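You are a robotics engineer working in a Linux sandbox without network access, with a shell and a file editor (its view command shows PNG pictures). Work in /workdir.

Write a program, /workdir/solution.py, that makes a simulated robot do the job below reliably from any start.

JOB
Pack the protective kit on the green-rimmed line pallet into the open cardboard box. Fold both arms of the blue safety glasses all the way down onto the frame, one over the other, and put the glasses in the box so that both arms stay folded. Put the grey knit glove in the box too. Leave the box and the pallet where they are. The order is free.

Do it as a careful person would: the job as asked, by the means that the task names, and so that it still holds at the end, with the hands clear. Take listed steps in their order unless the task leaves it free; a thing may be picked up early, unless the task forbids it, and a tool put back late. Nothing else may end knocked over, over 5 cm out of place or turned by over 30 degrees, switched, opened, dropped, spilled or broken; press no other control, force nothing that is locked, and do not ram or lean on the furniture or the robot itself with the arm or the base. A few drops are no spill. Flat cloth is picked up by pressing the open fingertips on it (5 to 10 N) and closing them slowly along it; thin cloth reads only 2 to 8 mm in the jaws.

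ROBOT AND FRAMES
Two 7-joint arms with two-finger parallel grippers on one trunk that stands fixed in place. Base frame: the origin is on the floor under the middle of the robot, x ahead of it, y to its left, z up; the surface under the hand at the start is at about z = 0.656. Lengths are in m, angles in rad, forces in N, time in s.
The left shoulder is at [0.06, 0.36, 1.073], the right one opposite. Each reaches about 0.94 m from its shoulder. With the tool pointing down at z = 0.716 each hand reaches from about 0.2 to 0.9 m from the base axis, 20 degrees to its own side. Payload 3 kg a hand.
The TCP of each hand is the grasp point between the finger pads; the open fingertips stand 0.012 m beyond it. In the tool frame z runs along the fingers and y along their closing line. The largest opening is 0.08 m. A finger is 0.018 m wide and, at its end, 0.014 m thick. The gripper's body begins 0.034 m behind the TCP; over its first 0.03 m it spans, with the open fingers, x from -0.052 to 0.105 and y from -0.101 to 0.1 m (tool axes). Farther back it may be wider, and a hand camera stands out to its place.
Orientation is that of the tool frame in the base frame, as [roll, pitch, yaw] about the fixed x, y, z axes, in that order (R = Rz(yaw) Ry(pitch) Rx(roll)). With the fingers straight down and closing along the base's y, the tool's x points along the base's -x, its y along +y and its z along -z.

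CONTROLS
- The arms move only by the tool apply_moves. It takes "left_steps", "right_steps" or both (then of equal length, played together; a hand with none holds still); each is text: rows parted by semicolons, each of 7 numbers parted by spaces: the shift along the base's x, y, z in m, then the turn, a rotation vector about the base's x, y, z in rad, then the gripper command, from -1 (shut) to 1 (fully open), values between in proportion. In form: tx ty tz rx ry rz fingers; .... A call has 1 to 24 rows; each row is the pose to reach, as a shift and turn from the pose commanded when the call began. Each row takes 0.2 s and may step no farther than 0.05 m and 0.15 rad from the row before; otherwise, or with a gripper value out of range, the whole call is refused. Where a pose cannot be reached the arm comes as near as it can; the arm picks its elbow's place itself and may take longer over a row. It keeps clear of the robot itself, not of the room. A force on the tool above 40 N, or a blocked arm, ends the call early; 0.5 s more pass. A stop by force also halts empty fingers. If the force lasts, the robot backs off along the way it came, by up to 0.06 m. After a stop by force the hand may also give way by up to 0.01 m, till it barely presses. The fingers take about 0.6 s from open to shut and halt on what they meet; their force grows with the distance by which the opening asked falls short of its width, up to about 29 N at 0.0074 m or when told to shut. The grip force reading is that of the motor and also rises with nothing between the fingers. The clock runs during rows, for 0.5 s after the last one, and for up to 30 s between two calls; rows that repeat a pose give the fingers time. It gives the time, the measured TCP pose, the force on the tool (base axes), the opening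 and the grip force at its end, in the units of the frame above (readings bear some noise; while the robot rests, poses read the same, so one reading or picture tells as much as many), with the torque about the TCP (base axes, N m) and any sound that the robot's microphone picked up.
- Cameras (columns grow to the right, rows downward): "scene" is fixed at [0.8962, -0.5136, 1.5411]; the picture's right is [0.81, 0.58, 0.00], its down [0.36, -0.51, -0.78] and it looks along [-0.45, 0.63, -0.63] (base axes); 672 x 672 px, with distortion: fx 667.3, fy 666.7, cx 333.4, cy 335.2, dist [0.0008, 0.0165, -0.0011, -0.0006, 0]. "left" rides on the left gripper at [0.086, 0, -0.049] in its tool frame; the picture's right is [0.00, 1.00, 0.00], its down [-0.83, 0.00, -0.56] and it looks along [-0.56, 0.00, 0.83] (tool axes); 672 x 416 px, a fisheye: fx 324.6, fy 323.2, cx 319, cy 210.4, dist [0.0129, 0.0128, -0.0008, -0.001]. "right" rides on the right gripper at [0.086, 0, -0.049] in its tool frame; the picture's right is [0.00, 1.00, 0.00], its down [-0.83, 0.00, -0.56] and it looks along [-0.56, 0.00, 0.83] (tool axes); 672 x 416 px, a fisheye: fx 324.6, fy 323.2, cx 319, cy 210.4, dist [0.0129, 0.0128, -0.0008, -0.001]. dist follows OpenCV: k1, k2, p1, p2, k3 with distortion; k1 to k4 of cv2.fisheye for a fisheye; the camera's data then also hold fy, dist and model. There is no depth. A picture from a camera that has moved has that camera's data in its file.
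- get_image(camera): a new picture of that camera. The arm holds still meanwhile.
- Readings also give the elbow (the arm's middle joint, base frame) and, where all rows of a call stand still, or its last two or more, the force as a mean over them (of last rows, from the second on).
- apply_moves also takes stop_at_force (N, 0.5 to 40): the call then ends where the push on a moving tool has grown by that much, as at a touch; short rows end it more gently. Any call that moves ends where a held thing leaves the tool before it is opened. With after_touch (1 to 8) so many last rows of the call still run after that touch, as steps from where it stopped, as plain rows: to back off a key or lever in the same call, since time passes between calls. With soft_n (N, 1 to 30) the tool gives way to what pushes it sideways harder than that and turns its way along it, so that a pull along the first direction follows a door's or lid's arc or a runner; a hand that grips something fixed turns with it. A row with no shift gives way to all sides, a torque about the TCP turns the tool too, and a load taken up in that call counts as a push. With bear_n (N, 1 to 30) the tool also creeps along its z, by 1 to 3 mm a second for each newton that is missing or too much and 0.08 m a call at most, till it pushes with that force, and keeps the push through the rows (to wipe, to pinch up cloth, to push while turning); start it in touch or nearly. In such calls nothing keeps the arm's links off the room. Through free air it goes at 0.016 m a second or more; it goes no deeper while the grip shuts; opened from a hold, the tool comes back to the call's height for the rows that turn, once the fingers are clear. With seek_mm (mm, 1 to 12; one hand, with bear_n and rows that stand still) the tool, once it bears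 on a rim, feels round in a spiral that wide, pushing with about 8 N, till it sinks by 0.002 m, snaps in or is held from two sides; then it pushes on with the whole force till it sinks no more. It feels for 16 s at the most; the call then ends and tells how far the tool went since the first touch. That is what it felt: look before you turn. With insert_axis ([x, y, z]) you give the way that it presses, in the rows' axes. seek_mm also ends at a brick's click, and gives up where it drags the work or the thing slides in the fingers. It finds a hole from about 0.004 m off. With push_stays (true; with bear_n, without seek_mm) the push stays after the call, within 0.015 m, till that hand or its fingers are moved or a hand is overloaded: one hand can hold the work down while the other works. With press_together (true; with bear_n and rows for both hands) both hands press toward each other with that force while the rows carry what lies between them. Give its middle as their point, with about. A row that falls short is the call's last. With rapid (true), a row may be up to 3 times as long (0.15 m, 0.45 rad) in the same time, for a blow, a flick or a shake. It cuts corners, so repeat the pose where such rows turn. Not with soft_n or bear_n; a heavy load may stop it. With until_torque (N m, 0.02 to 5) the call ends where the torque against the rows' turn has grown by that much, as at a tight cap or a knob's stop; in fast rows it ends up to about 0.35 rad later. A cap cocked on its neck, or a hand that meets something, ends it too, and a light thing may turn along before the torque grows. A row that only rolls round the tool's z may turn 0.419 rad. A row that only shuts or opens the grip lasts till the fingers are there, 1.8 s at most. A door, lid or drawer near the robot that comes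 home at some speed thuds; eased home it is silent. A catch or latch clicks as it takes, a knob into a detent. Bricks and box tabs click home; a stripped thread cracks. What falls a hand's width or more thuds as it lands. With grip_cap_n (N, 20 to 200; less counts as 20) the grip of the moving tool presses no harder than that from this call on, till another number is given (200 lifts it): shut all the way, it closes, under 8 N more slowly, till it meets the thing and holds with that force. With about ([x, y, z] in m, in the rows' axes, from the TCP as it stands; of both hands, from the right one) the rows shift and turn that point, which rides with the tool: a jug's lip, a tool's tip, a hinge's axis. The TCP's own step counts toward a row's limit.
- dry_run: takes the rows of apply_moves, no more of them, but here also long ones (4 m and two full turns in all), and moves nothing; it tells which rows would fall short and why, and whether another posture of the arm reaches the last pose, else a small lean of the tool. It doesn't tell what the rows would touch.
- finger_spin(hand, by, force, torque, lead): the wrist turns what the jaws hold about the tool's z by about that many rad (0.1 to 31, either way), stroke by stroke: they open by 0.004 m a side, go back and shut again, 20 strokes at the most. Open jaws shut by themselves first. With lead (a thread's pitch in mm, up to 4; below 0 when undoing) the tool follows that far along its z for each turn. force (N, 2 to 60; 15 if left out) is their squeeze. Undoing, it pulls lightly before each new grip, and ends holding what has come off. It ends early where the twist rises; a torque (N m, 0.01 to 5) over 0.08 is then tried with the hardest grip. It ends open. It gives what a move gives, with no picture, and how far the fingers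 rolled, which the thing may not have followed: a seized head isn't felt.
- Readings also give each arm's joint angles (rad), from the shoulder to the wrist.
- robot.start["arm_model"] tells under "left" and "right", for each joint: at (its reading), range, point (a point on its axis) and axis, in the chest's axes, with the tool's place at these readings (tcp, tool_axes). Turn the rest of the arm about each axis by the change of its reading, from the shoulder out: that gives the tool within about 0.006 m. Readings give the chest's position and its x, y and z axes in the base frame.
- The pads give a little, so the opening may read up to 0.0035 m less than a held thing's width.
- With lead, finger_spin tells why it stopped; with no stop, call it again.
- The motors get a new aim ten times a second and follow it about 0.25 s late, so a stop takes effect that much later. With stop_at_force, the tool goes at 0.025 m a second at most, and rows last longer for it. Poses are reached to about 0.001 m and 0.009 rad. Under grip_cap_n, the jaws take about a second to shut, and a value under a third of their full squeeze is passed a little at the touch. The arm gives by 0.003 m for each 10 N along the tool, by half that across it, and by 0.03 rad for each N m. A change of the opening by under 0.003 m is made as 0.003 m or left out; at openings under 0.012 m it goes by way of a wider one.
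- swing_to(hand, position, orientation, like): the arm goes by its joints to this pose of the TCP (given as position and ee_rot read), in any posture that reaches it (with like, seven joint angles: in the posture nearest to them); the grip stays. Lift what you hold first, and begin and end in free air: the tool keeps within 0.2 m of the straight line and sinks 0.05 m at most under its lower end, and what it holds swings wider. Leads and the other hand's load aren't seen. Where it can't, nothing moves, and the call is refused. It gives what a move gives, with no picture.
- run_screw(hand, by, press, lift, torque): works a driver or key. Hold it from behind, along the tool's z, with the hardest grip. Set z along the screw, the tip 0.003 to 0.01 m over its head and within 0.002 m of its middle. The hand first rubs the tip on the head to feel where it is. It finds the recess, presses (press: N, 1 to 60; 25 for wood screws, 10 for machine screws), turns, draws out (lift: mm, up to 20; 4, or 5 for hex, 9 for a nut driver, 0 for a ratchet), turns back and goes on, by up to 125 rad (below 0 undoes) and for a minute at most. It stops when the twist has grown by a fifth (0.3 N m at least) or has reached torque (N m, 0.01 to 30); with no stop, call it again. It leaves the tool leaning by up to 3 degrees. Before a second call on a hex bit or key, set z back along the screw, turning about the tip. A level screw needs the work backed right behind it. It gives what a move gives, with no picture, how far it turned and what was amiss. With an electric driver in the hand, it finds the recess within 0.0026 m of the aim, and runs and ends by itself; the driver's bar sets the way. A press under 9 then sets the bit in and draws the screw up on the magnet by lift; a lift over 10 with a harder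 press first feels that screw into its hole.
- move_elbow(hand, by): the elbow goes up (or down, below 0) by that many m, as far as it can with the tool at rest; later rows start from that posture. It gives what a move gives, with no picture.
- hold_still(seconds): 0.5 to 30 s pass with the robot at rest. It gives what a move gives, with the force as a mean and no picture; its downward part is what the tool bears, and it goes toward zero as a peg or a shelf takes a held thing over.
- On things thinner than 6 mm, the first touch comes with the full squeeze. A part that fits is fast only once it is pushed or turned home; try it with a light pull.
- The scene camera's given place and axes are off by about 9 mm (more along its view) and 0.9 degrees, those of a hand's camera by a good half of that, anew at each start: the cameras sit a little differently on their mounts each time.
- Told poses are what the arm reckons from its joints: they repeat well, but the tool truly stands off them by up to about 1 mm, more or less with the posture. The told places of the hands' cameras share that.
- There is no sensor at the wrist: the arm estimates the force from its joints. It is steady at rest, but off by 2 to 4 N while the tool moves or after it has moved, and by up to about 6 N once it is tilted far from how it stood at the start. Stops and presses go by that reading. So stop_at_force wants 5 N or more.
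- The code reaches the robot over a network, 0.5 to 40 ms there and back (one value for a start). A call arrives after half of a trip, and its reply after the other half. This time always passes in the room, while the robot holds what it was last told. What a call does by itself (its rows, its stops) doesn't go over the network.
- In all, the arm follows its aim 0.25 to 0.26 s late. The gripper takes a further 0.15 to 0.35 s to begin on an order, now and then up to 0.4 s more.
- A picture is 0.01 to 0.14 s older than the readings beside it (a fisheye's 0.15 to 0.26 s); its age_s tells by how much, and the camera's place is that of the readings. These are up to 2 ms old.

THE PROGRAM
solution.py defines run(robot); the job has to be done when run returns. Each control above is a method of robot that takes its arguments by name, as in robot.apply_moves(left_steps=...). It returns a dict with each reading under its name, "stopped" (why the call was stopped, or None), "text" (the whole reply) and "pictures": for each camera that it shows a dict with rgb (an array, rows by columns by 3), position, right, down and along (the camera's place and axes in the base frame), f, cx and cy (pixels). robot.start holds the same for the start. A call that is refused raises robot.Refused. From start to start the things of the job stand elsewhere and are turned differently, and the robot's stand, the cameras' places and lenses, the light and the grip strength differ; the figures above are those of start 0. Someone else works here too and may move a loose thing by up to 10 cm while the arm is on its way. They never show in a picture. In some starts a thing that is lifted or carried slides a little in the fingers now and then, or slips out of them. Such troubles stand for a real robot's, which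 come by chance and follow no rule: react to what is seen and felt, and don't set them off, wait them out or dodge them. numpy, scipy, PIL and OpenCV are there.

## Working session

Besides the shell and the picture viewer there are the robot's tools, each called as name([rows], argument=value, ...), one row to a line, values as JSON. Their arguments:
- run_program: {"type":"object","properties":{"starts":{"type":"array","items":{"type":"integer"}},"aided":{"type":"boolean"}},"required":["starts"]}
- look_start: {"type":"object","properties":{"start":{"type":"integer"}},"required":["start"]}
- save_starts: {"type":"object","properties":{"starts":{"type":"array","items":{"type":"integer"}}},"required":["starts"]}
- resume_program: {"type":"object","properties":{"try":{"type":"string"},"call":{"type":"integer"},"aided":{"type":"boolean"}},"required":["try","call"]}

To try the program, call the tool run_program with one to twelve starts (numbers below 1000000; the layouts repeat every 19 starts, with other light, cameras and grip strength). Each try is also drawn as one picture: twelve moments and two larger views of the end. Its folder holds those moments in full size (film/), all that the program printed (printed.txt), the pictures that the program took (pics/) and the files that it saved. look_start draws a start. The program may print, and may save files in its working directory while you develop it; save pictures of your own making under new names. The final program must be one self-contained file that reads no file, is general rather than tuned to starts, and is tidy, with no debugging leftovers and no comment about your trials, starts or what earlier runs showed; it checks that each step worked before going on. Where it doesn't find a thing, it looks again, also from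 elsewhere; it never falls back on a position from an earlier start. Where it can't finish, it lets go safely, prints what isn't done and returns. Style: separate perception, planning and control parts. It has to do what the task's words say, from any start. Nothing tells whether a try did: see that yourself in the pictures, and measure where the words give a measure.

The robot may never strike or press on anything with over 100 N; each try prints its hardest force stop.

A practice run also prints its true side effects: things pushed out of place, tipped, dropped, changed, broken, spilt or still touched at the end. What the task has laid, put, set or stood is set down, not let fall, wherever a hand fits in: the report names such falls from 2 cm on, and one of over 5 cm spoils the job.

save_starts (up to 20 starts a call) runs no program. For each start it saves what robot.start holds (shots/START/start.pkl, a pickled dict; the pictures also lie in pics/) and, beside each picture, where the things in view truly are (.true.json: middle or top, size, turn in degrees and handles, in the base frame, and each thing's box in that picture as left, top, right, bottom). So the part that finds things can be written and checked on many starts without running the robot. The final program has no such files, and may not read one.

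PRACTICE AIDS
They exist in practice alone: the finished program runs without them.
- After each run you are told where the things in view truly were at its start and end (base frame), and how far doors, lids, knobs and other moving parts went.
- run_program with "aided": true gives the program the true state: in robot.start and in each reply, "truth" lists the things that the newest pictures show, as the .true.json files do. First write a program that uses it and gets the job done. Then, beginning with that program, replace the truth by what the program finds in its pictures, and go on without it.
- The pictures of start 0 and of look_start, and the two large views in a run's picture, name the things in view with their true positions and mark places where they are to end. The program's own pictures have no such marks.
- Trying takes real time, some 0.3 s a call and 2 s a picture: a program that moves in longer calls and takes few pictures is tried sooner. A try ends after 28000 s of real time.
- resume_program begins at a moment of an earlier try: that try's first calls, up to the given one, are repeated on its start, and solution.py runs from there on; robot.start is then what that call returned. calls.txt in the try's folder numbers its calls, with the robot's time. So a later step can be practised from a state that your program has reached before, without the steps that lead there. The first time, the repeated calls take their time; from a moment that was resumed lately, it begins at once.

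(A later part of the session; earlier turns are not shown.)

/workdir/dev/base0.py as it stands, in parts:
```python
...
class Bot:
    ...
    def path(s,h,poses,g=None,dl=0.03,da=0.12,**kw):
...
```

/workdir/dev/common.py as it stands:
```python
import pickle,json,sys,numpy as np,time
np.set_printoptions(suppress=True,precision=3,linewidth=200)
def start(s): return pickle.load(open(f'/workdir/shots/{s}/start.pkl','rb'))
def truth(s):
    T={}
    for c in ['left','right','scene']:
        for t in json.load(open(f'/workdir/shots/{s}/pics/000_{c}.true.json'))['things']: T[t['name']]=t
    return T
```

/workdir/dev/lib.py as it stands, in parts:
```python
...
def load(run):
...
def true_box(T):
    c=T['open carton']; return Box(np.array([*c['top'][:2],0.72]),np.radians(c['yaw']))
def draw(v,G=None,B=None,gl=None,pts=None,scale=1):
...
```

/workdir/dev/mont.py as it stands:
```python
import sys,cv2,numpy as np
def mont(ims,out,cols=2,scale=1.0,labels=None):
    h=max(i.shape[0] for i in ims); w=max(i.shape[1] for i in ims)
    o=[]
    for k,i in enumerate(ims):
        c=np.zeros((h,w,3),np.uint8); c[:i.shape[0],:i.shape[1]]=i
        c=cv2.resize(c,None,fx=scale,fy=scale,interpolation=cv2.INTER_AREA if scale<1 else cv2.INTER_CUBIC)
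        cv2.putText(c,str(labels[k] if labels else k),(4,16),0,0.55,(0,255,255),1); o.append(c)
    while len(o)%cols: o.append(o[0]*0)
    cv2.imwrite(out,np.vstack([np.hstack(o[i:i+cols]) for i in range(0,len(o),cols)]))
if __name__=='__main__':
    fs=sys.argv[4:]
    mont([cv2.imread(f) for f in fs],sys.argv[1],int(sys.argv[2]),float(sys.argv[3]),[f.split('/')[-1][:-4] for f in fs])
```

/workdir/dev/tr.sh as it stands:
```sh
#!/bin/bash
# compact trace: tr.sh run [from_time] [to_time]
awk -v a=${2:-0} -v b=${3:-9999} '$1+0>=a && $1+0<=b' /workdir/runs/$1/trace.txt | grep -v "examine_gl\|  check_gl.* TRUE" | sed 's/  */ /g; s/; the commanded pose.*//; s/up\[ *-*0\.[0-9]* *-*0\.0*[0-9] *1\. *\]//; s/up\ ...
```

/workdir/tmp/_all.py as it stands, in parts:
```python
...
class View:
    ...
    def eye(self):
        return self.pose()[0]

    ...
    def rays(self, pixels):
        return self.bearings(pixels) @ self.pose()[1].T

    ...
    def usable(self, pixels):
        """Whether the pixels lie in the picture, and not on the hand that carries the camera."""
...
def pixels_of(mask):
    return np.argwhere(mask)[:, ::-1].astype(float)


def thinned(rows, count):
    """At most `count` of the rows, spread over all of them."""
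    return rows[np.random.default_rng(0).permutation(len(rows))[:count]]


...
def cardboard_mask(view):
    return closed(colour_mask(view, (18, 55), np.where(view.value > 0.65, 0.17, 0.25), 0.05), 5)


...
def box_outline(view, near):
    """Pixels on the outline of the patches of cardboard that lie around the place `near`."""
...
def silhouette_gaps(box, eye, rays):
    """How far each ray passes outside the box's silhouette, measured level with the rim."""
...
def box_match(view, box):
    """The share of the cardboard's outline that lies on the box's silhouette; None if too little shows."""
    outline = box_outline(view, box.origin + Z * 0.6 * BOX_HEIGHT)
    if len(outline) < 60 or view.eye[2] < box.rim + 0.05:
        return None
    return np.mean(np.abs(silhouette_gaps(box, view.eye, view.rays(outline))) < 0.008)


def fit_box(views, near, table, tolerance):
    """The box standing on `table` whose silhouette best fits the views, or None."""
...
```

run_program(starts=[14,16,17,23,29,30,31,43], aided=true)

```text
start 14: the program ran to its end; ended at 238 s after 140 calls; force stops 0; side effects: none; picture: runs/014_start14/film.png
truly, at the start (base frame, m): glasses left arm middle [0.567, -0.255, 0.82], turned to 0.0 degrees (shut 0.0, open 88.0); glasses right arm middle [0.424, -0.269, 0.82], turned to 0.0 degrees (shut 0.0, open 88.0); safety glasses middle [0.495, -0.247, 0.74], turned -177.0 degrees; open carton top [0.482, 0.121, 0.726], turned -168.0 degrees; knit glove middle [0.688, -0.203, 0.733]; open cardboard box middle [0.479, 0.123, 0.84], turned -168.0 degrees
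truly, at the end (base frame, m): glasses left arm middle [0.56, 0.152, 0.769], turned to 88.0 degrees (shut 0.0, open 88.0); glasses right arm middle [0.583, 0.14, 0.769], turned to 88.0 degrees (shut 0.0, open 88.0); safety glasses middle [0.561, 0.135, 0.746], turned -46.0 degrees; open carton top [0.482, 0.121, 0.726], turned -168.0 degrees; knit glove middle [0.415, 0.11, 0.739]; open cardboard box middle [0.479, 0.123, 0.84], turned -168.0 degrees
truly, parts that move: glasses left arm turns from 0 (shut) to 88 (open) degrees: 0 at the start, 0 to 88 on the way, 88 at the end; glasses right arm turns from 0 (shut) to 88 (open) degrees: 0 at the start, 0 to 88 on the way, 88 at the end; conveyor roller turns from 0 (shut) to 360 (open) degrees: 0 at the start, 0 to 0.1 on the way, 0.1 at the end; first pallet turntable turns from 0 (shut) to 360 (open) degrees: 0 at the start, 0 to 0 on the way, 0 at the end; conveyor roller turns from 0 (shut) to 360 (open) degrees: 0 at the start, 0 to 0.1 on the way, 0.1 at the end; conveyor roller turns from 0 (shut) to 360 (open) degrees: 0 at the start, 0 to 0 on the way, 0 at the end; conveyor roller turns from 0 (shut) to 360 (open) degrees: 0 at the start, 0 to 0.1 on the way, 0.1 at the end; conveyor roller turns from 0 (shut) to 360 (open) degrees: 0 at the start, 0 to 0.1 on the way, 0.1 at the end
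The glasses are folded and packed, and so is the glove.

start 16: the program ran to its end; ended at 424 s after 235 calls; force stops 0; side effects: none; picture: runs/014_start16/film.png
truly, at the start (base frame, m): glasses left arm middle [0.382, -0.093, 0.82], turned to 0.0 degrees (shut 0.0, open 88.0); glasses right arm middle [0.521, -0.054, 0.82], turned to 0.0 degrees (shut 0.0, open 88.0); safety glasses middle [0.455, -0.088, 0.74], turned 13.0 degrees; open carton top [0.507, 0.285, 0.726], turned -1.0 degrees; knit glove middle [0.688, -0.103, 0.733]; open cardboard box middle [0.509, 0.282, 0.84], turned -1.0 degrees
truly, at the end (base frame, m): glasses left arm middle [0.442, 0.254, 0.769], turned to 88.0 degrees (shut 0.0, open 88.0); glasses right arm middle [0.436, 0.228, 0.769], turned to 88.0 degrees (shut 0.0, open 88.0); safety glasses middle [0.425, 0.249, 0.746], turned -120.0 degrees; open carton top [0.507, 0.285, 0.726], turned -1.0 degrees; knit glove middle [0.608, 0.283, 0.739]; open cardboard box middle [0.509, 0.282, 0.84], turned -1.0 degrees
truly, parts that move: glasses left arm turns from 0 (shut) to 88 (open) degrees: 0 at the start, 0 to 88 on the way, 88 at the end; glasses right arm turns from 0 (shut) to 88 (open) degrees: 0 at the start, 0 to 88 on the way, 88 at the end; first pallet turntable turns from 0 (shut) to 360 (open) degrees: 0 at the start, 0 to 0 on the way, -0 at the end; conveyor roller turns from 0 (shut) to 360 (open) degrees: 0 at the start, 0 to 0.1 on the way, 0.1 at the end; conveyor roller turns from 0 (shut) to 360 (open) degrees: 0 at the start, 0 to 0.1 on the way, 0.1 at the end; conveyor roller turns from 0 (shut) to 360 (open) degrees: 0 at the start, 0 to 0.1 on the way, 0.1 at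 the end; conveyor roller turns from 0 (shut) to 360 (open) degrees: 0 at the start, 0 to 0 on the way, 0 at the end; conveyor roller turns from 0 (shut) to 360 (open) degrees: 0 at the start, 0 to 0.1 on the way, 0 at the end
Looking again: the left hand stopped in row 8 (left hand): the held thing left the tool.
Looking again: the left hand stopped in row 6 (left hand): the held thing left the tool.
The glasses are folded and packed, and so is the glove.

start 17: the program ran to its end; ended at 313 s after 184 calls; force stops 0; side effects: none; picture: runs/014_start17/film.png
truly, at the start (base frame, m): glasses left arm middle [0.324, -0.058, 0.82], turned to 0.0 degrees (shut 0.0, open 88.0); glasses right arm middle [0.467, -0.04, 0.82], turned to 0.0 degrees (shut 0.0, open 88.0); safety glasses middle [0.396, -0.064, 0.74], turned 4.0 degrees; open carton top [0.661, 0.185, 0.726], turned -177.0 degrees; knit glove middle [0.688, -0.153, 0.733]; open cardboard box middle [0.659, 0.188, 0.84], turned -177.0 degrees
truly, at the end (base frame, m): glasses left arm middle [0.609, 0.162, 0.769], turned to 88.0 degrees (shut 0.0, open 88.0); glasses right arm middle [0.592, 0.141, 0.769], turned to 88.0 degrees (shut 0.0, open 88.0); safety glasses middle [0.592, 0.164, 0.746], turned -147.0 degrees; open carton top [0.661, 0.185, 0.726], turned -177.0 degrees; knit glove middle [0.718, 0.163, 0.739]; open cardboard box middle [0.659, 0.188, 0.84], turned -177.0 degrees
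truly, parts that move: glasses left arm turns from 0 (shut) to 88 (open) degrees: 0 at the start, 0 to 88 on the way, 88 at the end; glasses right arm turns from 0 (shut) to 88 (open) degrees: 0 at the start, 0 to 88 on the way, 88 at the end; first pallet turntable turns from 0 (shut) to 360 (open) degrees: 0 at the start, 0 to 0 on the way, 0 at the end; conveyor roller turns from 0 (shut) to 360 (open) degrees: 0 at the start, 0 to 0 on the way, -0 at the end; conveyor roller turns from 0 (shut) to 360 (open) degrees: 0 at the start, 0 to 0 on the way, -0 at the end; conveyor roller turns from 0 (shut) to 360 (open) degrees: 0 at the start, 0 to 0 on the way, -0 at the end; conveyor roller turns from 0 (shut) to 360 (open) degrees: 0 at the start, 0 to 0 on the way, 0 at the end; conveyor roller turns from 0 (shut) to 360 (open) degrees: 0 at the start, 0 to 0 on the way, 0 at the end
Looking again: the box is not where it was.
The glasses are folded and packed, and so is the glove.

start 23: the program ran to its end; ended at 229 s after 123 calls; force stops 0; side effects: none; picture: runs/014_start23/film.png
truly, at the start (base frame, m): glasses left arm middle [0.364, -0.162, 0.82], turned to 0.0 degrees (shut 0.0, open 88.0); glasses right arm middle [0.482, -0.08, 0.82], turned to 0.0 degrees (shut 0.0, open 88.0); safety glasses middle [0.431, -0.134, 0.74], turned 31.0 degrees; open carton top [0.51, 0.152, 0.726], turned -170.0 degrees; knit glove middle [0.688, -0.153, 0.733]; open cardboard box middle [0.507, 0.154, 0.84], turned -170.0 degrees
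truly, at the end (base frame, m): glasses left arm middle [0.588, 0.182, 0.769], turned to 88.0 degrees (shut 0.0, open 88.0); glasses right arm middle [0.611, 0.169, 0.769], turned to 88.0 degrees (shut 0.0, open 88.0); safety glasses middle [0.588, 0.165, 0.746], turned -49.0 degrees; open carton top [0.51, 0.152, 0.726], turned -170.0 degrees; knit glove middle [0.448, 0.119, 0.739]; open cardboard box middle [0.507, 0.154, 0.84], turned -170.0 degrees
truly, parts that move: glasses left arm turns from 0 (shut) to 88 (open) degrees: 0 at the start, 0 to 88 on the way, 88 at the end; glasses right arm turns from 0 (shut) to 88 (open) degrees: 0 at the start, 0 to 88 on the way, 88 at the end; first pallet turntable turns from 0 (shut) to 360 (open) degrees: 0 at the start, 0 to 0 on the way, 0 at the end; conveyor roller turns from 0 (shut) to 360 (open) degrees: 0 at the start, -0.7 to 0 on the way, -0.7 at the end; conveyor roller turns from 0 (shut) to 360 (open) degrees: 0 at the start, -0.7 to 0 on the way, -0.7 at the end; conveyor roller turns from 0 (shut) to 360 (open) degrees: 0 at the start, -0.7 to 0 on the way, -0.7 at the end; conveyor roller turns from 0 (shut) to 360 (open) degrees: 0 at the start, 0 to 0 on the way, 0 at the end; second core drill carriage lock turns from 0 (shut) to 180 (open) degrees: 0 at the start, 0 to 0 on the way, 0 at the end
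The glasses are folded and packed, and so is the glove.

start 29: the program ran to its end; ended at 319 s after 198 calls; force stops 0; side effects: none; picture: runs/014_start29/film.png
truly, at the start (base frame, m): glasses left arm middle [0.52, -0.118, 0.82], turned to 0.0 degrees (shut 0.0, open 88.0); glasses right arm middle [0.517, -0.262, 0.82], turned to 0.0 degrees (shut 0.0, open 88.0); safety glasses middle [0.504, -0.189, 0.74], turned -94.0 degrees; open carton top [0.648, 0.109, 0.726], turned -7.0 degrees; knit glove middle [0.688, -0.203, 0.733]; open cardboard box middle [0.65, 0.106, 0.84], turned -7.0 degrees
truly, at the end (base frame, m): glasses left arm middle [0.557, 0.129, 0.769], turned to 88.0 degrees (shut 0.0, open 88.0); glasses right arm middle [0.583, 0.134, 0.769], turned to 88.0 degrees (shut 0.0, open 88.0); safety glasses middle [0.568, 0.116, 0.746], turned -7.0 degrees; open carton top [0.648, 0.109, 0.726], turned -7.0 degrees; knit glove middle [0.737, 0.124, 0.739]; open cardboard box middle [0.65, 0.106, 0.84], turned -7.0 degrees
truly, parts that move: glasses left arm turns from 0 (shut) to 88 (open) degrees: 0 at the start, 0 to 88 on the way, 88 at the end; glasses right arm turns from 0 (shut) to 88 (open) degrees: 0 at the start, 0 to 88 on the way, 88 at the end; first pallet turntable turns from 0 (shut) to 360 (open) degrees: 0 at the start, 0 to 0 on the way, -0 at the end; conveyor roller turns from 0 (shut) to 360 (open) degrees: 0 at the start, 0 to 0 on the way, -0 at the end; conveyor roller turns from 0 (shut) to 360 (open) degrees: 0 at the start, 0 to 0 on the way, -0 at the end; conveyor roller turns from 0 (shut) to 360 (open) degrees: 0 at the start, 0 to 0 on the way, -0 at the end; conveyor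 roller turns from 0 (shut) to 360 (open) degrees: 0 at the start, 0 to 0 on the way, 0 at the end; conveyor roller turns from 0 (shut) to 360 (open) degrees: 0 at the start, 0 to 0 on the way, 0 at the end
Looking again: the right hand stopped in row 14 (right hand): the held thing left the tool.
The glasses are folded and packed, and so is the glove.

start 30: the program ran to its end; ended at 257 s after 150 calls; force stops 0; side effects: none; picture: runs/014_start30/film.png
truly, at the start (base frame, m): glasses left arm middle [0.282, -0.023, 0.82], turned to 0.0 degrees (shut 0.0, open 88.0); glasses right arm middle [0.426, -0.025, 0.82], turned to 0.0 degrees (shut 0.0, open 88.0); safety glasses middle [0.353, -0.039, 0.74], turned -4.0 degrees; open carton top [0.561, 0.163, 0.726], turned -178.0 degrees; knit glove middle [0.688, -0.153, 0.733]; open cardboard box middle [0.559, 0.166, 0.84], turned -178.0 degrees
truly, at the end (base frame, m): glasses left arm middle [0.497, 0.12, 0.769], turned to 88.0 degrees (shut 0.0, open 88.0); glasses right arm middle [0.48, 0.099, 0.769], turned to 88.0 degrees (shut 0.0, open 88.0); safety glasses middle [0.48, 0.122, 0.746], turned -147.0 degrees; open carton top [0.561, 0.163, 0.726], turned -178.0 degrees; knit glove middle [0.624, 0.135, 0.739]; open cardboard box middle [0.559, 0.166, 0.84], turned -178.0 degrees
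truly, parts that move: glasses left arm turns from 0 (shut) to 88 (open) degrees: 0 at the start, 0 to 88 on the way, 88 at the end; glasses right arm turns from 0 (shut) to 88 (open) degrees: 0 at the start, 0 to 88 on the way, 88 at the end; first pallet turntable turns from 0 (shut) to 360 (open) degrees: 0 at the start, 0 to 0 on the way, 0 at the end; conveyor roller turns from 0 (shut) to 360 (open) degrees: 0 at the start, 0 to 0 on the way, 0 at the end; conveyor roller turns from 0 (shut) to 360 (open) degrees: 0 at the start, 0 to 0 on the way, 0 at the end; conveyor roller turns from 0 (shut) to 360 (open) degrees: 0 at the start, 0 to 0 on the way, 0 at the end; conveyor roller turns from 0 (shut) to 360 (open) degrees: 0 at the start, 0 to 0 on the way, 0 at the end; second core drill carriage lock turns from 0 (shut) to 180 (open) degrees: 0 at the start, 0 to 0 on the way, 0 at the end
The glasses are folded and packed, and so is the glove.

start 31: the program ran to its end; ended at 368 s after 218 calls; force stops 0; side effects: none; picture: runs/014_start31/film.png
truly, at the start (base frame, m): glasses left arm middle [0.425, 0.04, 0.82], turned to 0.0 degrees (shut 0.0, open 88.0); glasses right arm middle [0.552, -0.028, 0.82], turned to 0.0 degrees (shut 0.0, open 88.0); safety glasses middle [0.481, -0.007, 0.74], turned -31.0 degrees; open carton top [0.557, 0.245, 0.726], turned -178.0 degrees; knit glove middle [0.688, -0.103, 0.733]; open cardboard box middle [0.555, 0.248, 0.84], turned -178.0 degrees
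truly, at the end (base frame, m): glasses left arm middle [0.495, 0.22, 0.769], turned to 88.0 degrees (shut 0.0, open 88.0); glasses right arm middle [0.479, 0.199, 0.769], turned to 88.0 degrees (shut 0.0, open 88.0); safety glasses middle [0.478, 0.222, 0.746], turned -146.0 degrees; open carton top [0.557, 0.245, 0.726], turned -178.0 degrees; knit glove middle [0.62, 0.24, 0.739]; open cardboard box middle [0.555, 0.248, 0.84], turned -178.0 degrees
truly, parts that move: glasses left arm turns from 0 (shut) to 88 (open) degrees: 0 at the start, 0 to 88 on the way, 88 at the end; glasses right arm turns from 0 (shut) to 88 (open) degrees: 0 at the start, 0 to 88 on the way, 88 at the end; first pallet turntable turns from 0 (shut) to 360 (open) degrees: 0 at the start, 0 to 0 on the way, -0 at the end; conveyor roller turns from 0 (shut) to 360 (open) degrees: 0 at the start, 0 to 0 on the way, -0 at the end; conveyor roller turns from 0 (shut) to 360 (open) degrees: 0 at the start, 0 to 0 on the way, -0 at the end; conveyor roller turns from 0 (shut) to 360 (open) degrees: 0 at the start, 0 to 0 on the way, 0 at the end; conveyor roller turns from 0 (shut) to 360 (open) degrees: 0 at the start, 0 to 0 on the way, -0 at the end; conveyor roller turns from 0 (shut) to 360 (open) degrees: 0 at the start, 0 to 0 on the way, 0 at the end
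Looking again: the left hand stopped in row 5 (left hand): the held thing left the tool.
The glasses are folded and packed, and so is the glove.

start 43: the program ran to its end; ended at 285 s after 166 calls; force stops 0; side effects: none; picture: runs/014_start43/film.png
truly, at the start (base frame, m): glasses left arm middle [0.622, -0.096, 0.82], turned to 0.0 degrees (shut 0.0, open 88.0); glasses right arm middle [0.485, -0.139, 0.82], turned to 0.0 degrees (shut 0.0, open 88.0); safety glasses middle [0.55, -0.103, 0.74], turned -166.0 degrees; open carton top [0.59, 0.152, 0.726], turned 168.0 degrees; knit glove middle [0.738, -0.153, 0.733]; open cardboard box middle [0.589, 0.155, 0.84], turned 168.0 degrees
truly, at the end (base frame, m): glasses left arm middle [0.49, 0.153, 0.769], turned to 88.0 degrees (shut 0.0, open 88.0); glasses right arm middle [0.512, 0.168, 0.769], turned to 88.0 degrees (shut 0.0, open 88.0); safety glasses middle [0.505, 0.145, 0.746], turned 18.0 degrees; open carton top [0.59, 0.152, 0.726], turned 168.0 degrees; knit glove middle [0.65, 0.132, 0.739]; open cardboard box middle [0.589, 0.155, 0.84], turned 168.0 degrees
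truly, parts that move: glasses left arm turns from 0 (shut) to 88 (open) degrees: 0 at the start, 0 to 88 on the way, 88 at the end; glasses right arm turns from 0 (shut) to 88 (open) degrees: 0 at the start, 0 to 88 on the way, 88 at the end; first pallet turntable turns from 0 (shut) to 360 (open) degrees: 0 at the start, 0 to 0 on the way, -0 at the end; conveyor roller turns from 0 (shut) to 360 (open) degrees: 0 at the start, 0 to 0.1 on the way, 0 at the end; conveyor roller turns from 0 (shut) to 360 (open) degrees: 0 at the start, 0 to 0.1 on the way, 0 at the end; conveyor roller turns from 0 (shut) to 360 (open) degrees: 0 at the start, 0 to 0.1 on the way, 0 at the end; conveyor roller turns from 0 (shut) to 360 (open) degrees: 0 at the start, 0 to 0.1 on the way, 0.1 at the end; conveyor roller turns from 0 (shut) to 360 (open) degrees: 0 at the start, 0 to 0.1 on the way, 0 at the end
The glasses are folded and packed, and so is the glove.
```

```bash
cd /workdir; for s in 16 29 31; do echo == $s; dev/tr.sh 014_start$s 100 | cut -c1-160; done
```

```text
== 16
108.7 #67 track_glasses off1mm/-0d G[ 0.455 -0.087 0.721] y12  f[87.5 86.5] TRUE [0.456, -0.088, 0.74] y13.0 tilt0 f[88.0, 88.0] pic14
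108.7 #67 >carry l[[ 0.404 -0.098 0.742] s17]l[[0.455 0.29 0.749] s20] at[-0.052 0. 0.021] turn-134
126.3 #76 feel False left0.0004 F[-1.4, -0.3, 0.3] w0.0699 clr97
128.9 #78 check_grip w0.0374 z0.742
130.9 #79 STOP stopped in row 8 (left hand): the held thing left the tool
130.9 #79 >put_back l[[ 0.404 -0.098 0.742] s17]
136.0 #82 !carry Setback('the left hand stopped in row 8 (left hand): the held thing left the tool')
141.4 #86 track_glasses off35mm/6d G[ 0.421 -0.094 0.72 ] y18  f[88.7 88.2] TRUE [0.42, -0.094, 0.74] y18.0 tilt0 f[88.0, 88.0] pic17
146.4 #90 measure_box True B[0.509 0.285 0.721] y178.7 TRUE [0.507, 0.285, 0.726] y-1.0
153.7 #95 track_glove off3mm/1d V[ 0.611 -0.05 0.721] y-38 t1 mid[ 0.681 -0.098 0.721] TRUE [0.688, -0.103, 0.733] pic19
153.7 #95 >fold r[[ 0.409 -0.083 1.036] s20]
167.5 #103 feel False left0.0002 F[0.2, -0.4, -1.4] w0.0000 clr111
175.6 #105 feel False left0.0003 F[0.2, -0.8, 0.2] w0.0000 clr111
200.4 #123 find_glasses G[ 0.481 -0.026 0.722] y43  f[87.5 87.3] TRUE [0.482, -0.026, 0.74] y44.0 tilt0 f[88.0, 88.0] pic25
200.4 #123 track_glasses off91mm/25d G[ 0.481 -0.026 0.722] y43  f[87.5 87.3] TRUE [0.482, -0.026, 0.74] y44.0 tilt0 f[88.0, 88.0] pic25
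200.4 #123 >fold r[[ 0.465 -0.021 1.036] s20]
214.8 #131 feel False left0.0008 F[-1.8, -1.1, -0.9] w0.0000 clr66
221.8 #133 feel True left0.0067 F[-1.0, 0.1, 0.8] w0.0000 clr64
232.0 #139 track_glasses off2mm/0d G[ 0.481 -0.026 0.72 ] y44  f[88.6 87.3] TRUE [0.482, -0.026, 0.74] y44.0 tilt0 f[88.0, 88.0] pic28
232.0 #139 >fold r[[ 0.472 -0.004 1.036] s20]
244.5 #147 feel False left0.0003 F[-0.7, -2.1, 1.0] w0.0000 clr46
250.8 #149 feel True left0.0082 F[-0.8, -0.1, 2.3] w0.0000 clr47
260.6 #155 track_glasses off2mm/-0d G[ 0.481 -0.024 0.721] y43  f[87.7 86.8] TRUE [0.482, -0.026, 0.74] y44.0 tilt0 f[88.0, 88.0] pic31
260.6 #155 >carry l[[ 0.443 -0.06 0.742] s17]l[[0.455 0.292 0.749] s20] at[-0.052 0. 0.021] turn-165
279.1 #164 feel False left0.0003 F[-0.9, -1.8, -0.2] w0.0699 clr78
281.4 #166 check_grip w0.0374 z0.742
286.7 #167 check_grip w0.0374 z1.100
297.0 #171 check_grip w0.0374 z0.769
299.7 #172 feel False left0.0005 F[-1.1, -2.0, 0.3] w0.0374 clr16
314.4 #179 track_glasses off4mm/2d G[0.428 0.252 0.726] y-119  f[90.3 86.3] TRUE [0.425, 0.249, 0.746] y-120.0 tilt0 f[88.0, 88.0] pic35
314.4 #179 >carry l[[ 0.645 -0.076 0.738] s20]l[[0.565 0.326 0.756] s12] at[ 0.043 -0. 0.017] turn-53
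327.0 #187 feel False left0.0005 F[-0.5, 0.0, 0.3] w0.0799 clr94
331.0 #189 check_grip w0.0144 z0.739
332.5 #190 STOP stopped in row 6 (left hand): the held thing left the tool
332.5 #190 >put_back l[[ 0.645 -0.076 0.738] s20]
337.8 #193 !carry Setback('the left hand stopped in row 6 (left hand): the held thing left the tool')
342.0 #197 track_glasses off0mm/1d G[0.428 0.252 0.726] y-118  f[90.1 86.9] TRUE [0.425, 0.249, 0.746] y-120.0 tilt0 f[88.0, 88.0] pic38
350.6 #201 measure_box True B[0.509 0.286 0.721] y178.7 TRUE [0.507, 0.285, 0.726] y-1.0
357.9 #206 track_glove off16mm/-8d V[ 0.62 -0.036 0.721] y-46 t1 mid[ 0.683 -0.094 0.721] TRUE [0.689, -0.101, 0.733] pic40
357.9 #206 >carry l[[ 0.65 -0.067 0.738] s20]l[[0.565 0.326 0.756] s12] at[ 0.043 -0. 0.017] turn-45
375.2 #215 feel False left0.0006 F[-1.2, 0.1, 0.5] w0.0799 clr86
379.2 #217 check_grip w0.0144 z0.738
384.5 #218 check_grip w0.0070 z1.100
398.1 #222 check_grip w0.0067 z0.775
400.6 #223 feel False left0.0015 F[-1.2, 0.1, 2.8] w0.0067 clr20
413.9 #230 track_glove off32mm/6d V[0.597 0.378 0.727] y-85 t1 mid[0.609 0.294 0.727] TRUE [0.608, 0.283, 0.739] pic44
419.3 #234 track_glasses off0mm/-1d G[0.428 0.252 0.726] y-120  f[90.3 86.4] TRUE [0.425, 0.249, 0.746] y-120.0 tilt0 f[88.0, 88.0] pic45
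424.1 #235 END cpu 33
== 29
104.0 #65 feel True left0.0081 F[1.1, 0.3, 2.1] w0.0000 clr103
113.4 #71 track_glasses off1mm/-0d G[ 0.505 -0.189 0.72 ] y-94  f[87.4 87.9] TRUE [0.503, -0.189, 0.74] y-94.0 tilt0 f[88.0, 88.0] pic15
113.4 #71 >carry r[[ 0.502 -0.241 0.741] s2]r[[0.621 0.113 0.748] s2] at[0.052 0. 0.021] turn86
127.5 #79 feel False left0.0003 F[-0.6, 2.3, -0.4] w0.0696 clr92
129.3 #81 check_grip w0.0375 z0.741
134.6 #82 check_grip w0.0375 z1.100
143.8 #86 check_grip w0.0375 z0.768
146.5 #87 feel False left0.0002 F[-0.4, 0.8, -0.7] w0.0375 clr23
180.7 #113 find_glasses G[0.571 0.116 0.726] y-7  f[90.3 90.3] TRUE [0.568, 0.116, 0.746] y-7.0 tilt0 f[88.0, 88.0] pic24
180.7 #113 track_glasses off4mm/0d G[0.571 0.116 0.726] y-7  f[90.3 90.3] TRUE [0.568, 0.116, 0.746] y-7.0 tilt0 f[88.0, 88.0] pic24
191.8 #121 bare_top TRUE [0.688, -0.203, 0.733] pic26
191.8 #121 >shift r[[ 0.644 -0.176 0.737] s20]r[[ 0.434 -0.176 0.749] s72] at[ 0.043 -0. 0.017] turn0
204.8 #129 feel False left0.0008 F[-1.5, 0.6, -0.6] w0.0795 clr31
207.6 #131 check_grip w0.0177 z0.737
210.9 #132 STOP stopped in row 14 (right hand): the held thing left the tool
210.9 #132 >put_back r[[ 0.644 -0.176 0.737] s20]
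216.1 #135 !shift Setback('the right hand stopped in row 14 (right hand): the held thing left the tool')
220.2 #139 track_glasses off5mm/0d G[0.566 0.116 0.726] y-7  f[85.3 89.4] TRUE [0.568, 0.116, 0.746] y-7.0 tilt0 f[88.0, 88.0] pic29
227.7 #144 measure_box False B[0.648 0.109 0.72 ] y172.4 TRUE [0.648, 0.109, 0.726] y-7.0
227.7 #144 spot_box True B[0.649 0.11 0.72 ] y-7.3 TRUE [0.648, 0.109, 0.726] y-7.0
234.2 #148 measure_box True B[0.648 0.109 0.72 ] y-7.5 TRUE [0.648, 0.109, 0.726] y-7.0
245.4 #157 track_glove off190mm/-22d V[ 0.436 -0.226 0.72 ] y-60 t-1 mid[ 0.475 -0.302 0.72 ] TRUE [0.478, -0.312, 0.732] pic33
245.4 #157 >carry l[[ 0.458 -0.263 0.737] s20]l[[0.701 0.088 0.755] s1] at[0.043 0. 0.017] turn112
263.5 #166 feel False left0.0005 F[-0.6, 0.8, 0.4] w0.0801 clr110
266.9 #168 check_grip w0.0174 z0.737
272.3 #169 check_grip w0.0174 z1.100
281.1 #173 check_grip w0.0171 z0.775
283.8 #174 feel False left0.0002 F[-1.1, 1.2, 1.0] w0.0171 clr15
296.0 #181 track_glove off5mm/-3d V[0.672 0.058 0.726] y49 t-1 mid[0.731 0.119 0.726] TRUE [0.737, 0.124, 0.739] pic37
312.9 #197 find_glasses G[0.57 0.118 0.725] y-9  f[89.2 90.3] TRUE [0.568, 0.116, 0.746] y-7.0 tilt0 f[88.0, 88.0] pic41
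312.9 #197 track_glasses off4mm/-2d G[0.57 0.118 0.725] y-9  f[89.2 90.3] TRUE [0.568, 0.116, 0.746] y-7.0 tilt0 f[88.0, 88.0] pic41
319.1 #198 END cpu 21
== 31
104.5 #72 feel True left0.0090 F[1.3, 1.0, 2.0] w0.0000 clr114
114.3 #78 track_glasses off1mm/1d G[ 0.504 -0.128 0.72 ] y-27  f[-0. 87.1] TRUE [0.502, -0.126, 0.74] y-27.0 tilt0 f[0.0, 88.0] pic16
114.3 #78 >fold r[[ 0.503 -0.112 1.035] s20]
126.5 #86 feel False left0.0004 F[0.7, 1.6, -1.6] w0.0000 clr54
134.7 #88 feel True left0.0090 F[-0.2, 0.8, 0.3] w0.0000 clr100
144.3 #94 track_glasses off0mm/-0d G[ 0.503 -0.128 0.72 ] y-28  f[87.3 87.1] TRUE [0.502, -0.126, 0.74] y-28.0 tilt0 f[88.0, 88.0] pic19
144.3 #94 >carry l[[ 0.457 -0.104 0.741] s17]l[[0.524 0.249 0.748] s21] at[-0.052 0. 0.021] turn-120
162.3 #103 feel False left0.0004 F[-0.1, 1.8, -0.2] w0.0700 clr32
164.3 #105 check_grip w0.0378 z0.741
165.7 #106 STOP stopped in row 5 (left hand): the held thing left the tool
165.7 #106 >put_back l[[ 0.457 -0.104 0.741] s17]
170.8 #109 !carry Setback('the left hand stopped in row 5 (left hand): the held thing left the tool')
176.1 #113 track_glasses off12mm/-3d G[ 0.491 -0.128 0.72 ] y-31  f[88.1 88.1] TRUE [0.491, -0.128, 0.74] y-31.0 tilt0 f[88.0, 88.0] pic22
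179.5 #117 measure_box True B[0.559 0.245 0.72 ] y182.7 TRUE [0.557, 0.245, 0.726] y-178.0
186.4 #122 track_glove off1mm/1d V[ 0.611 -0.051 0.72 ] y-38 t1 mid[ 0.681 -0.1 0.72 ] TRUE [0.688, -0.103, 0.733] pic24
186.4 #122 >fold r[[ 0.491 -0.112 1.035] s20]
200.4 #130 feel False left0.0007 F[-0.9, -0.5, 0.2] w0.0000 clr100
206.7 #132 feel True left0.0094 F[1.5, 0.3, -0.2] w0.0000 clr102
216.3 #138 track_glasses off2mm/-0d G[ 0.492 -0.129 0.72 ] y-31  f[87.3 87. ] TRUE [0.491, -0.128, 0.74] y-31.0 tilt0 f[88.0, 88.0] pic27
216.3 #138 >fold r[[ 0.51 -0.115 1.035] s20]
229.2 #146 feel False left0.0009 F[0.8, 2.3, -0.2] w0.0000 clr107
235.4 #148 feel True left0.0094 F[1.7, 1.3, -0.4] w0.0000 clr106
245.2 #154 track_glasses off1mm/0d G[ 0.492 -0.13 0.72 ] y-31  f[87.1 86.8] TRUE [0.491, -0.128, 0.74] y-31.0 tilt0 f[88.0, 88.0] pic30
245.2 #154 >carry l[[ 0.447 -0.103 0.741] s17]l[[0.524 0.249 0.748] s21] at[-0.052 0. 0.021] turn-117
264.6 #163 feel False left0.0007 F[1.5, -0.9, -1.1] w0.0700 clr31
266.6 #165 check_grip w0.0376 z0.741
272.1 #166 check_grip w0.0374 z1.100
282.8 #170 check_grip w0.0374 z0.768
285.3 #171 feel False left0.0005 F[-0.7, 2.5, -1.5] w0.0374 clr28
296.0 #178 track_glasses off2mm/1d G[0.482 0.223 0.726] y-147  f[85.4 87.5] TRUE [0.478, 0.222, 0.746] y-146.0 tilt0 f[88.0, 88.0] pic34
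296.0 #178 >carry l[[ 0.645 -0.078 0.737] s20]l[[0.612 0.289 0.755] s6] at[0.043 0. 0.017] turn-49
309.9 #186 feel False left0.0006 F[2.5, 1.8, 1.5] w0.0800 clr57
314.2 #188 check_grip w0.0140 z0.736
319.5 #189 check_grip w0.0139 z1.100
333.1 #193 check_grip w0.0066 z0.775
336.0 #194 feel True left0.0057 F[0.7, 1.7, 4.3] w0.0066 clr19
348.7 #201 track_glove off3mm/2d V[0.609 0.334 0.726] y-86 t1 mid[0.62 0.25 0.726] TRUE [0.62, 0.24, 0.739] pic38
364.1 #217 find_glasses G[0.48 0.223 0.726] y-146  f[89.9 90.3] TRUE [0.478, 0.222, 0.746] y-146.0 tilt0 f[88.0, 88.0] pic42
364.1 #217 track_glasses off2mm/1d G[0.48 0.223 0.726] y-146  f[89.9 90.3] TRUE [0.478, 0.222, 0.746] y-146.0 tilt0 f[88.0, 88.0] pic42
367.7 #218 END cpu 35
```

```bash
cd /workdir; dev/tr.sh 014_start17 | grep -B4 -A8 '!' | cut -c1-160; for s in 14 16 17 23 29 30 31 43; do echo -n "$s: "; dev/tr.sh 014_start$s | grep -o 'clr[-0-9]*' | tr '\n' ' '; echo; done
```

```text
213.8 #132 check_grip w0.0074 z1.100
222.1 #135 >put_back l[[ 0.644 -0.129 0.737] s20]
235.1 #137 check_grip w0.0074 z0.757
237.8 #138 feel False left0.0010 F[1.1, -1.0, 2.2] w0.0074 clr39
244.3 #141 !carry Moved('the box is not where it was')
249.9 #145 track_glasses off3mm/-0d G[0.592 0.164 0.726] y-146  f[88.8 88.3] TRUE [0.592, 0.164, 0.746] y-147.0 tilt0 f[88.0, 88.0] pic30
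254.1 #149 measure_box True B[0.658 0.186 0.72 ] y3.1 TRUE [0.661, 0.185, 0.726] y-177.0
260.9 #154 track_glove off1mm/0d V[ 0.611 -0.103 0.72 ] y-38 t1 mid[ 0.681 -0.151 0.72 ] TRUE [0.687, -0.154, 0.733] pic32
260.9 #154 >carry l[[ 0.645 -0.129 0.737] s20]l[[0.734 0.209 0.755] s-31] at[0.043 0. 0.017] turn-79
275.9 #163 feel False left0.0011 F[0.8, -0.6, 2.3] w0.0800 clr40
279.6 #165 check_grip w0.0080 z0.738
285.6 #167 check_grip w0.0080 z1.099
294.9 #171 check_grip w0.0080 z0.775
14: clr104 clr85 clr125 clr87 clr79 clr22 clr48 clr12 
16: clr68 clr90 clr122 clr101 clr97 clr111 clr111 clr66 clr64 clr46 clr47 clr78 clr16 clr94 clr86 clr20 
17: clr29 clr30 clr77 clr32 clr104 clr27 clr39 clr39 clr40 clr11 
23: clr20 clr56 clr99 clr29 clr28 clr24 clr33 clr22 
29: clr169 clr81 clr25 clr103 clr92 clr23 clr31 clr110 clr15 
30: clr17 clr6 clr45 clr11 clr24 clr26 clr28 clr21 
31: clr41 clr153 clr164 clr114 clr54 clr100 clr32 clr100 clr102 clr107 clr106 clr31 clr28 clr57 clr19 
43: clr40 clr83 clr103 clr57 clr19 clr26 clr10 clr51 clr28 clr21 
```

```bash
cd /workdir; grep -l "left the tool\|does not hold" runs/*/trace.txt | while read f; do echo $f; grep -B3 -m3 "STOP.*left the tool\|does not hold" $f | grep -v check_gl | sed 's/  */ /g' | cut -c1-110; done 2>/dev/null | head -70
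```

```text
runs/009_start1/trace.txt
183.8 #109 check_grip w0.0142 z0.737
185.7 #110 STOP stopped in row 8 (right hand): the held thing left the tool; the commanded pose is now the mea
185.7 #110 >put_back r[[ 0.644 -0.127 0.737] s20]
196.0 #113 !check_grip Setback('the right hand does not hold its thing')
runs/012_start11/trace.txt
219.5 #135 feel False left0.0006 F[-1.8, -1.1, 0.4] w0.0801 clr34
222.2 #136 check_grip w0.0143 z0.737
227.6 #137 check_grip w0.0070 z1.100
229.3 #138 STOP stopped (right hand): the held thing left the tool; the commanded pose is now the measured one
runs/012_start21/trace.txt
114.6 #75 feel False left0.0003 F[1.8, -3.4, 0.1] w0.0701 clr21
116.2 #76 check_grip w0.0378 z0.741
121.5 #77 check_grip w0.0375 z1.100
131.7 #81 STOP stopped in row 18 (right hand): the held thing left the tool; the commanded pose is now the mea
runs/012_start6/trace.txt
266.4 #154 feel False left0.0004 F[1.3, -0.4, -0.2] w0.0795 clr98
269.2 #155 check_grip w0.0171 z0.738
270.9 #156 STOP stopped in row 7 (left hand): the held thing left the tool; the commanded pose is now the meas
runs/014_start16/trace.txt
126.3 #76 feel False left0.0004 F[-1.4, -0.3, 0.3] w0.0699 clr97
128.9 #78 check_grip w0.0374 z0.742
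130.9 #79 STOP stopped in row 8 (left hand): the held thing left the tool; the commanded pose is now the measu
--
327.0 #187 feel False left0.0005 F[-0.5, 0.0, 0.3] w0.0799 clr94
331.0 #189 check_grip w0.0144 z0.739
332.5 #190 STOP stopped in row 6 (left hand): the held thing left the tool; the commanded pose is now the meas
runs/014_start29/trace.txt
204.8 #129 feel False left0.0008 F[-1.5, 0.6, -0.6] w0.0795 clr31
207.6 #131 check_grip w0.0177 z0.737
210.9 #132 STOP stopped in row 14 (right hand): the held thing left the tool; the commanded pose is now the me
runs/014_start31/trace.txt
162.3 #103 feel False left0.0004 F[-0.1, 1.8, -0.2] w0.0700 clr32
164.3 #105 check_grip w0.0378 z0.741
165.7 #106 STOP stopped in row 5 (left hand): the held thing left the tool; the commanded pose is now the meas
```

```bash
cd /workdir/dev; cat > t_y.py <<'E'
from lib import *
S,C,V=load('014_start17')
ims=[]
for i,v in enumerate(V):
    if getattr(v,'B',None) is not None and v.name!='scene':
        m=box_match(v,v.B)
        if m is not None and m<0.65:
            o=fit_box([v],v.B.origin,v.B.origin[2],.004)
            print(i,v.tag,v.name,round(m,2),o and (o.origin.round(3),round(box_match(v,o),2)),v.B.origin.round(3))
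            im=draw(v,B=v.B)
            for p in box_outline(v,v.B.origin+Z*.14): cv2.circle(im,tuple(int(a) for a in p),1,(0,255,0),-1)
            ims.append(im)
mont(ims[:4],'/workdir/tmp/a.png',2)
E
python t_y.py
```

```text
3 examine_glasses left 0.39 (array([0.657, 0.19 , 0.72 ]), np.float64(1.0)) [0.659 0.177 0.72 ]
6 measure_box left 0.38 (array([0.662, 0.186, 0.72 ]), np.float64(0.62)) [0.659 0.177 0.72 ]
7 measure_box left 0.51 (array([0.678, 0.186, 0.72 ]), np.float64(0.46)) [0.665 0.187 0.72 ]
8 measure_box left 0.58 (array([0.673, 0.187, 0.72 ]), np.float64(0.5)) [0.669 0.186 0.72 ]
19 carry left 0.64 (array([0.659, 0.185, 0.72 ]), np.float64(1.0)) [0.674 0.186 0.72 ]
20 track_glasses left 0.48 (array([0.662, 0.189, 0.72 ]), np.float64(0.87)) [0.674 0.186 0.72 ]
23 examine_glasses left 0.0 (array([0.662, 0.171, 0.72 ]), np.float64(1.0)) [0.674 0.186 0.72 ]
25 examine_glasses left 0.53 (array([0.66 , 0.187, 0.72 ]), np.float64(1.0)) [0.674 0.186 0.72 ]
28 carry left 0.17 (array([0.617, 0.139, 0.72 ]), np.float64(0.56)) [0.674 0.186 0.72 ]
30 measure_box left 0.41 (array([0.658, 0.186, 0.72 ]), np.float64(0.72)) [0.617 0.139 0.72 ]
34 carry left 0.65 (array([0.66 , 0.185, 0.72 ]), np.float64(0.65)) [0.658 0.186 0.72 ]
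```

View /workdir/tmp/a.png

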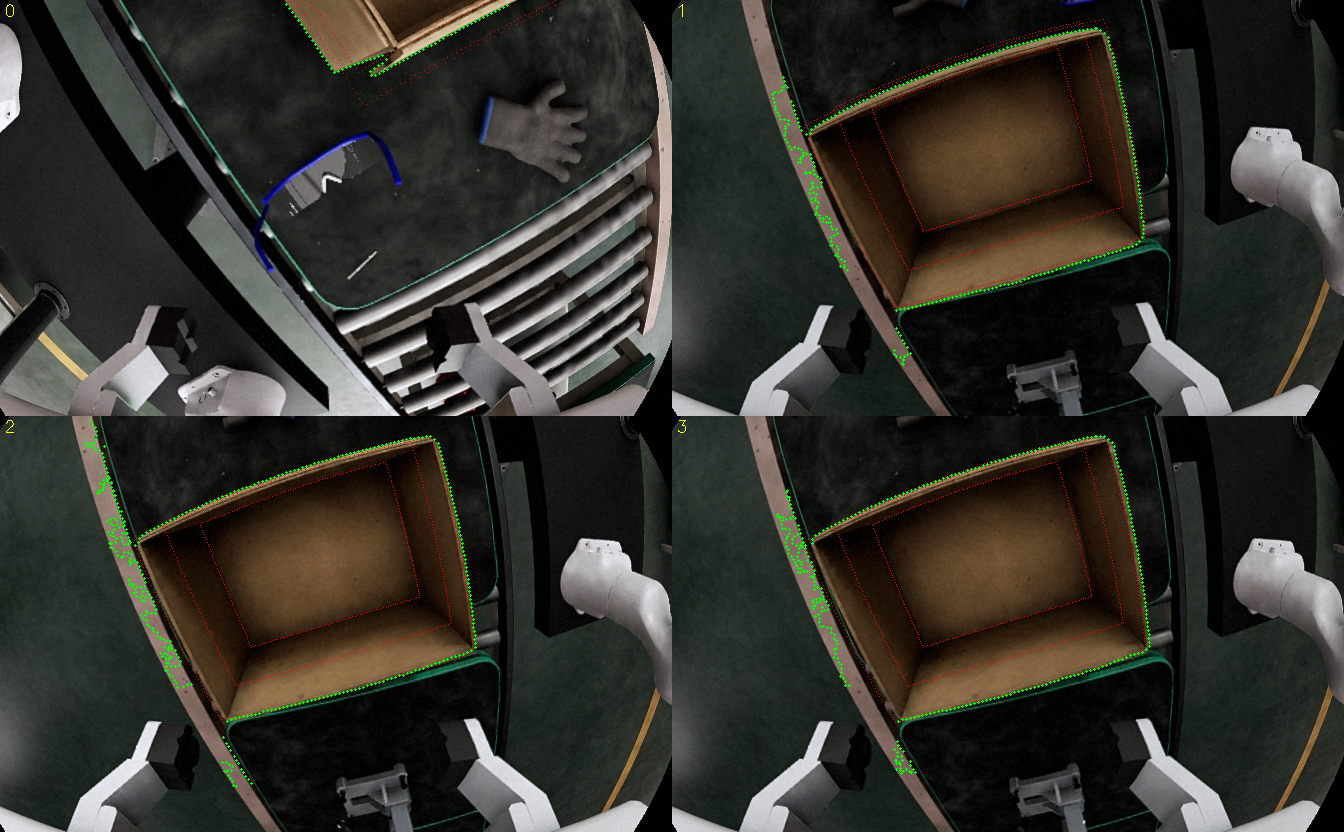

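```bash
cd /workdir; dev/tr.sh 014_start17 0 215 | grep -E "box|>" | cut -c1-160
```

```text
 0.0 #0 spot_box True B[0.659 0.177 0.72 ] y3.1 TRUE [0.661, 0.185, 0.726] y-177.0
 41.1 #30 measure_box False B[0.659 0.177 0.72 ] y3.1 TRUE [0.661, 0.185, 0.726] y-177.0
 41.1 #30 spot_box True B[0.665 0.187 0.72 ] y182.6 TRUE [0.661, 0.185, 0.726] y-177.0
 44.2 #34 measure_box False B[0.665 0.187 0.72 ] y182.6 TRUE [0.661, 0.185, 0.726] y-177.0
 44.2 #34 spot_box True B[0.669 0.186 0.72 ] y2.8 TRUE [0.661, 0.185, 0.726] y-177.0
 47.4 #38 measure_box False B[0.669 0.186 0.72 ] y2.8 TRUE [0.661, 0.185, 0.726] y-177.0
 47.4 #38 spot_box True B[0.674 0.186 0.72 ] y182.8 TRUE [0.661, 0.185, 0.726] y-177.0
 57.1 #45 >fold r[[ 0.408 -0.046 1.035] s6]
 88.5 #61 >fold r[[ 0.39 -0.053 1.035] s16]
117.6 #77 >carry l[[ 0.346 -0.071 0.741] s17]l[[0.639 0.19 0.748] s19] at[-0.052 -0. 0.021] turn-155
186.9 #120 >carry l[[ 0.644 -0.129 0.737] s20]l[[0.727 0.231 0.755] s8] at[0.043 0. 0.017] turn-49
```

```bash
cd /workdir/dev; cat > t_y.py <<'E'
from lib import *
import os
for run in sorted(glob.glob('/workdir/runs/01[34]_*')):
    S,C,V=load(os.path.basename(run)); B=None
    for v in V:
        if 'open carton' in v.T: B=true_box(v.T); break
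    for name in ('left','right'):
        I,O=[],[]
        for v in V:
            if v.name!=name or v.eye[2]<B.rim+.05: continue
            m=cardboard_mask(v); px=thinned(pixels_of(m),3000)
            px=px[v.usable(px)]
            if not len(px): continue
            g=silhouette_gaps(B,v.eye,v.rays(px)); ix=px.astype(int)
            c=np.column_stack([a[ix[:,1],ix[:,0]] for a in(v.hue,v.saturation,v.value)])
            I.append(c[g<-.008]); O.append(c[(g>.015)&(g<.12)])
        if not I: continue
        I,O=np.vstack(I),np.vstack(O)
        f=lambda a,k,s=1:' '.join('%3.0f'%x for x in np.percentile(a[:,k]*s,[2,50,98])) if len(a)>10 else '-'
        print(run[-8:],name[0],'in h',f(I,0),'s',f(I,1,100),'v',f(I,2,100),'| out %4.1f%% h'%(100*len(O)/len(I)),f(O,0),'s',f(O,1,100),'v',f(O,2,100))
E
python t_y.py
```

```text
3_start0 l in h  26  30  38 s  28  48  74 v  13  47  83 | out  0.2% h  28  41  48 s  26  33  53 v  56  81  94
3_start0 r in h  27  35  39 s  26  35  67 v  24  72  93 | out  0.4% h  27  32  45 s  30  62  73 v  38  76  92
_start12 l in h  14  28  38 s  26  52  97 v   7  30  82 | out  0.2% h  20  24  46 s  38  74  91 v  16  43  69
_start12 r in h  25  35  44 s  18  34  76 v  12  61  88 | out  0.2% h  24  28  34 s  31  49  85 v  22  32  73
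_start13 l in h  25  31  36 s  26  53  82 v  11  42  73 | out  0.7% h  14  25  46 s  17  37  57 v   9  17  72
_start13 r in h  28  34  38 s  29  46  70 v  19  65  84 | out  2.5% h  18  22  40 s  16  20  70 v  14  70  93
_start15 l in h  25  30  35 s  41  56  82 v  11  38  71 | out  1.6% h  15  22  42 s  16  27  93 v   8  42  79
_start15 r in h  27  33  36 s  39  47  71 v  22  58  71 | out  1.3% h  20  22  33 s  17  18  96 v  19  69  76
_start18 l in h  27  30  34 s  29  52  73 v  14  45  75 | out  0.5% h  16  21  33 s  16  27  40 v  14  33  81
_start18 r in h  28  31  36 s  35  49  71 v  16  45  73 | out  0.1% h  13  20  36 s  26  28  33 v  16  25  32
3_start4 l in h  26  30  36 s  38  53  79 v  14  49  76 | out  0.6% h  19  27  40 s  18  36  90 v  13  23  79
3_start4 r in h  25  31  37 s  29  51  79 v  13  49  72 | out  0.2% h  20  28  41 s  23  30  48 v  12  22  36
3_start7 l in h  18  30  37 s  26  55  94 v   8  32  87 | out  0.4% h  15  22  43 s  14  19  49 v  11  68  86
3_start7 r in h  20  32  39 s  23  48  88 v   8  44  97 | out  0.2% h  17  19  37 s  15  18  45 v  12  75  79
3_start8 l in h  24  30  35 s  35  46  71 v  11  44  72 | out  0.0% h - s - v -
3_start8 r in h  25  33  37 s  31  42  65 v  16  62  82 | out  0.2% h  38  44  54 s  11  31  41 v  46  93 104
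_start14 l in h  24  33  37 s  38  46  82 v  10  58  70 | out  0.1% h - s - v -
_start14 r in h  25  32  36 s  36  52  81 v  11  43  78 | out  1.1% h  17  20  47 s  16  19  90 v  16  70  85
_start16 l in h  22  30  37 s  32  53  86 v  10  44  73 | out  0.6% h  15  21  37 s  15  18  60 v   9  68  74
_start16 r in h  28  34  38 s  34  43  70 v  24  70  83 | out  0.7% h  15  21  31 s  16  33  57 v  10  22  85
_start17 l in h  18  29  38 s  35  58  95 v   7  30  73 | out  1.4% h  13  20  35 s  16  26  91 v   8  49  74
_start17 r in h  28  33  40 s  34  48  81 v  14  52  74 | out  0.7% h  17  22  46 s  17  18  69 v  15  67  78
_start23 l in h  27  31  36 s  38  53  78 v  14  44  73 | out  0.4% h  18  26  42 s  15  35  86 v  14  21  66
_start23 r in h  27  32  37 s  28  49  75 v  14  55  79 | out  0.2% h  17  41  52 s  17  30  41 v  16  57  97
_start29 l in h  26  30  35 s  36  54  77 v  12  43  83 | out  2.1% h  16  20  30 s  17  21  87 v  14  67  88
_start29 r in h  28  32  36 s  33  47  74 v  14  57  82 | out  0.5% h  16  21  42 s  17  27  62 v  10  58  98
_start30 l in h  26  30  35 s  36  53  77 v  12  42  81 | out  0.9% h  15  20  38 s  16  22  90 v  14  71  83
_start30 r in h  26  32  36 s  35  48  76 v  13  58  80 | out  0.4% h  18  33  51 s  17  31  42 v  16  70  91
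_start31 l in h  24  29  36 s  35  53  81 v  12  41  74 | out  0.6% h  15  22  44 s  18  37  87 v  12  21  70
_start31 r in h  27  32  36 s  36  45  68 v  23  67  90 | out  0.7% h  14  28  51 s  14  25  64 v  18  69  81
_start43 l in h  26  31  36 s  35  53  80 v  11  37  72 | out  0.6% h  16  21  41 s  17  29  95 v  11  34  75
_start43 r in h  28  33  36 s  34  46  70 v  18  57  77 | out  0.2% h  18  24  49 s  17  30  39 v  16  25 100
```

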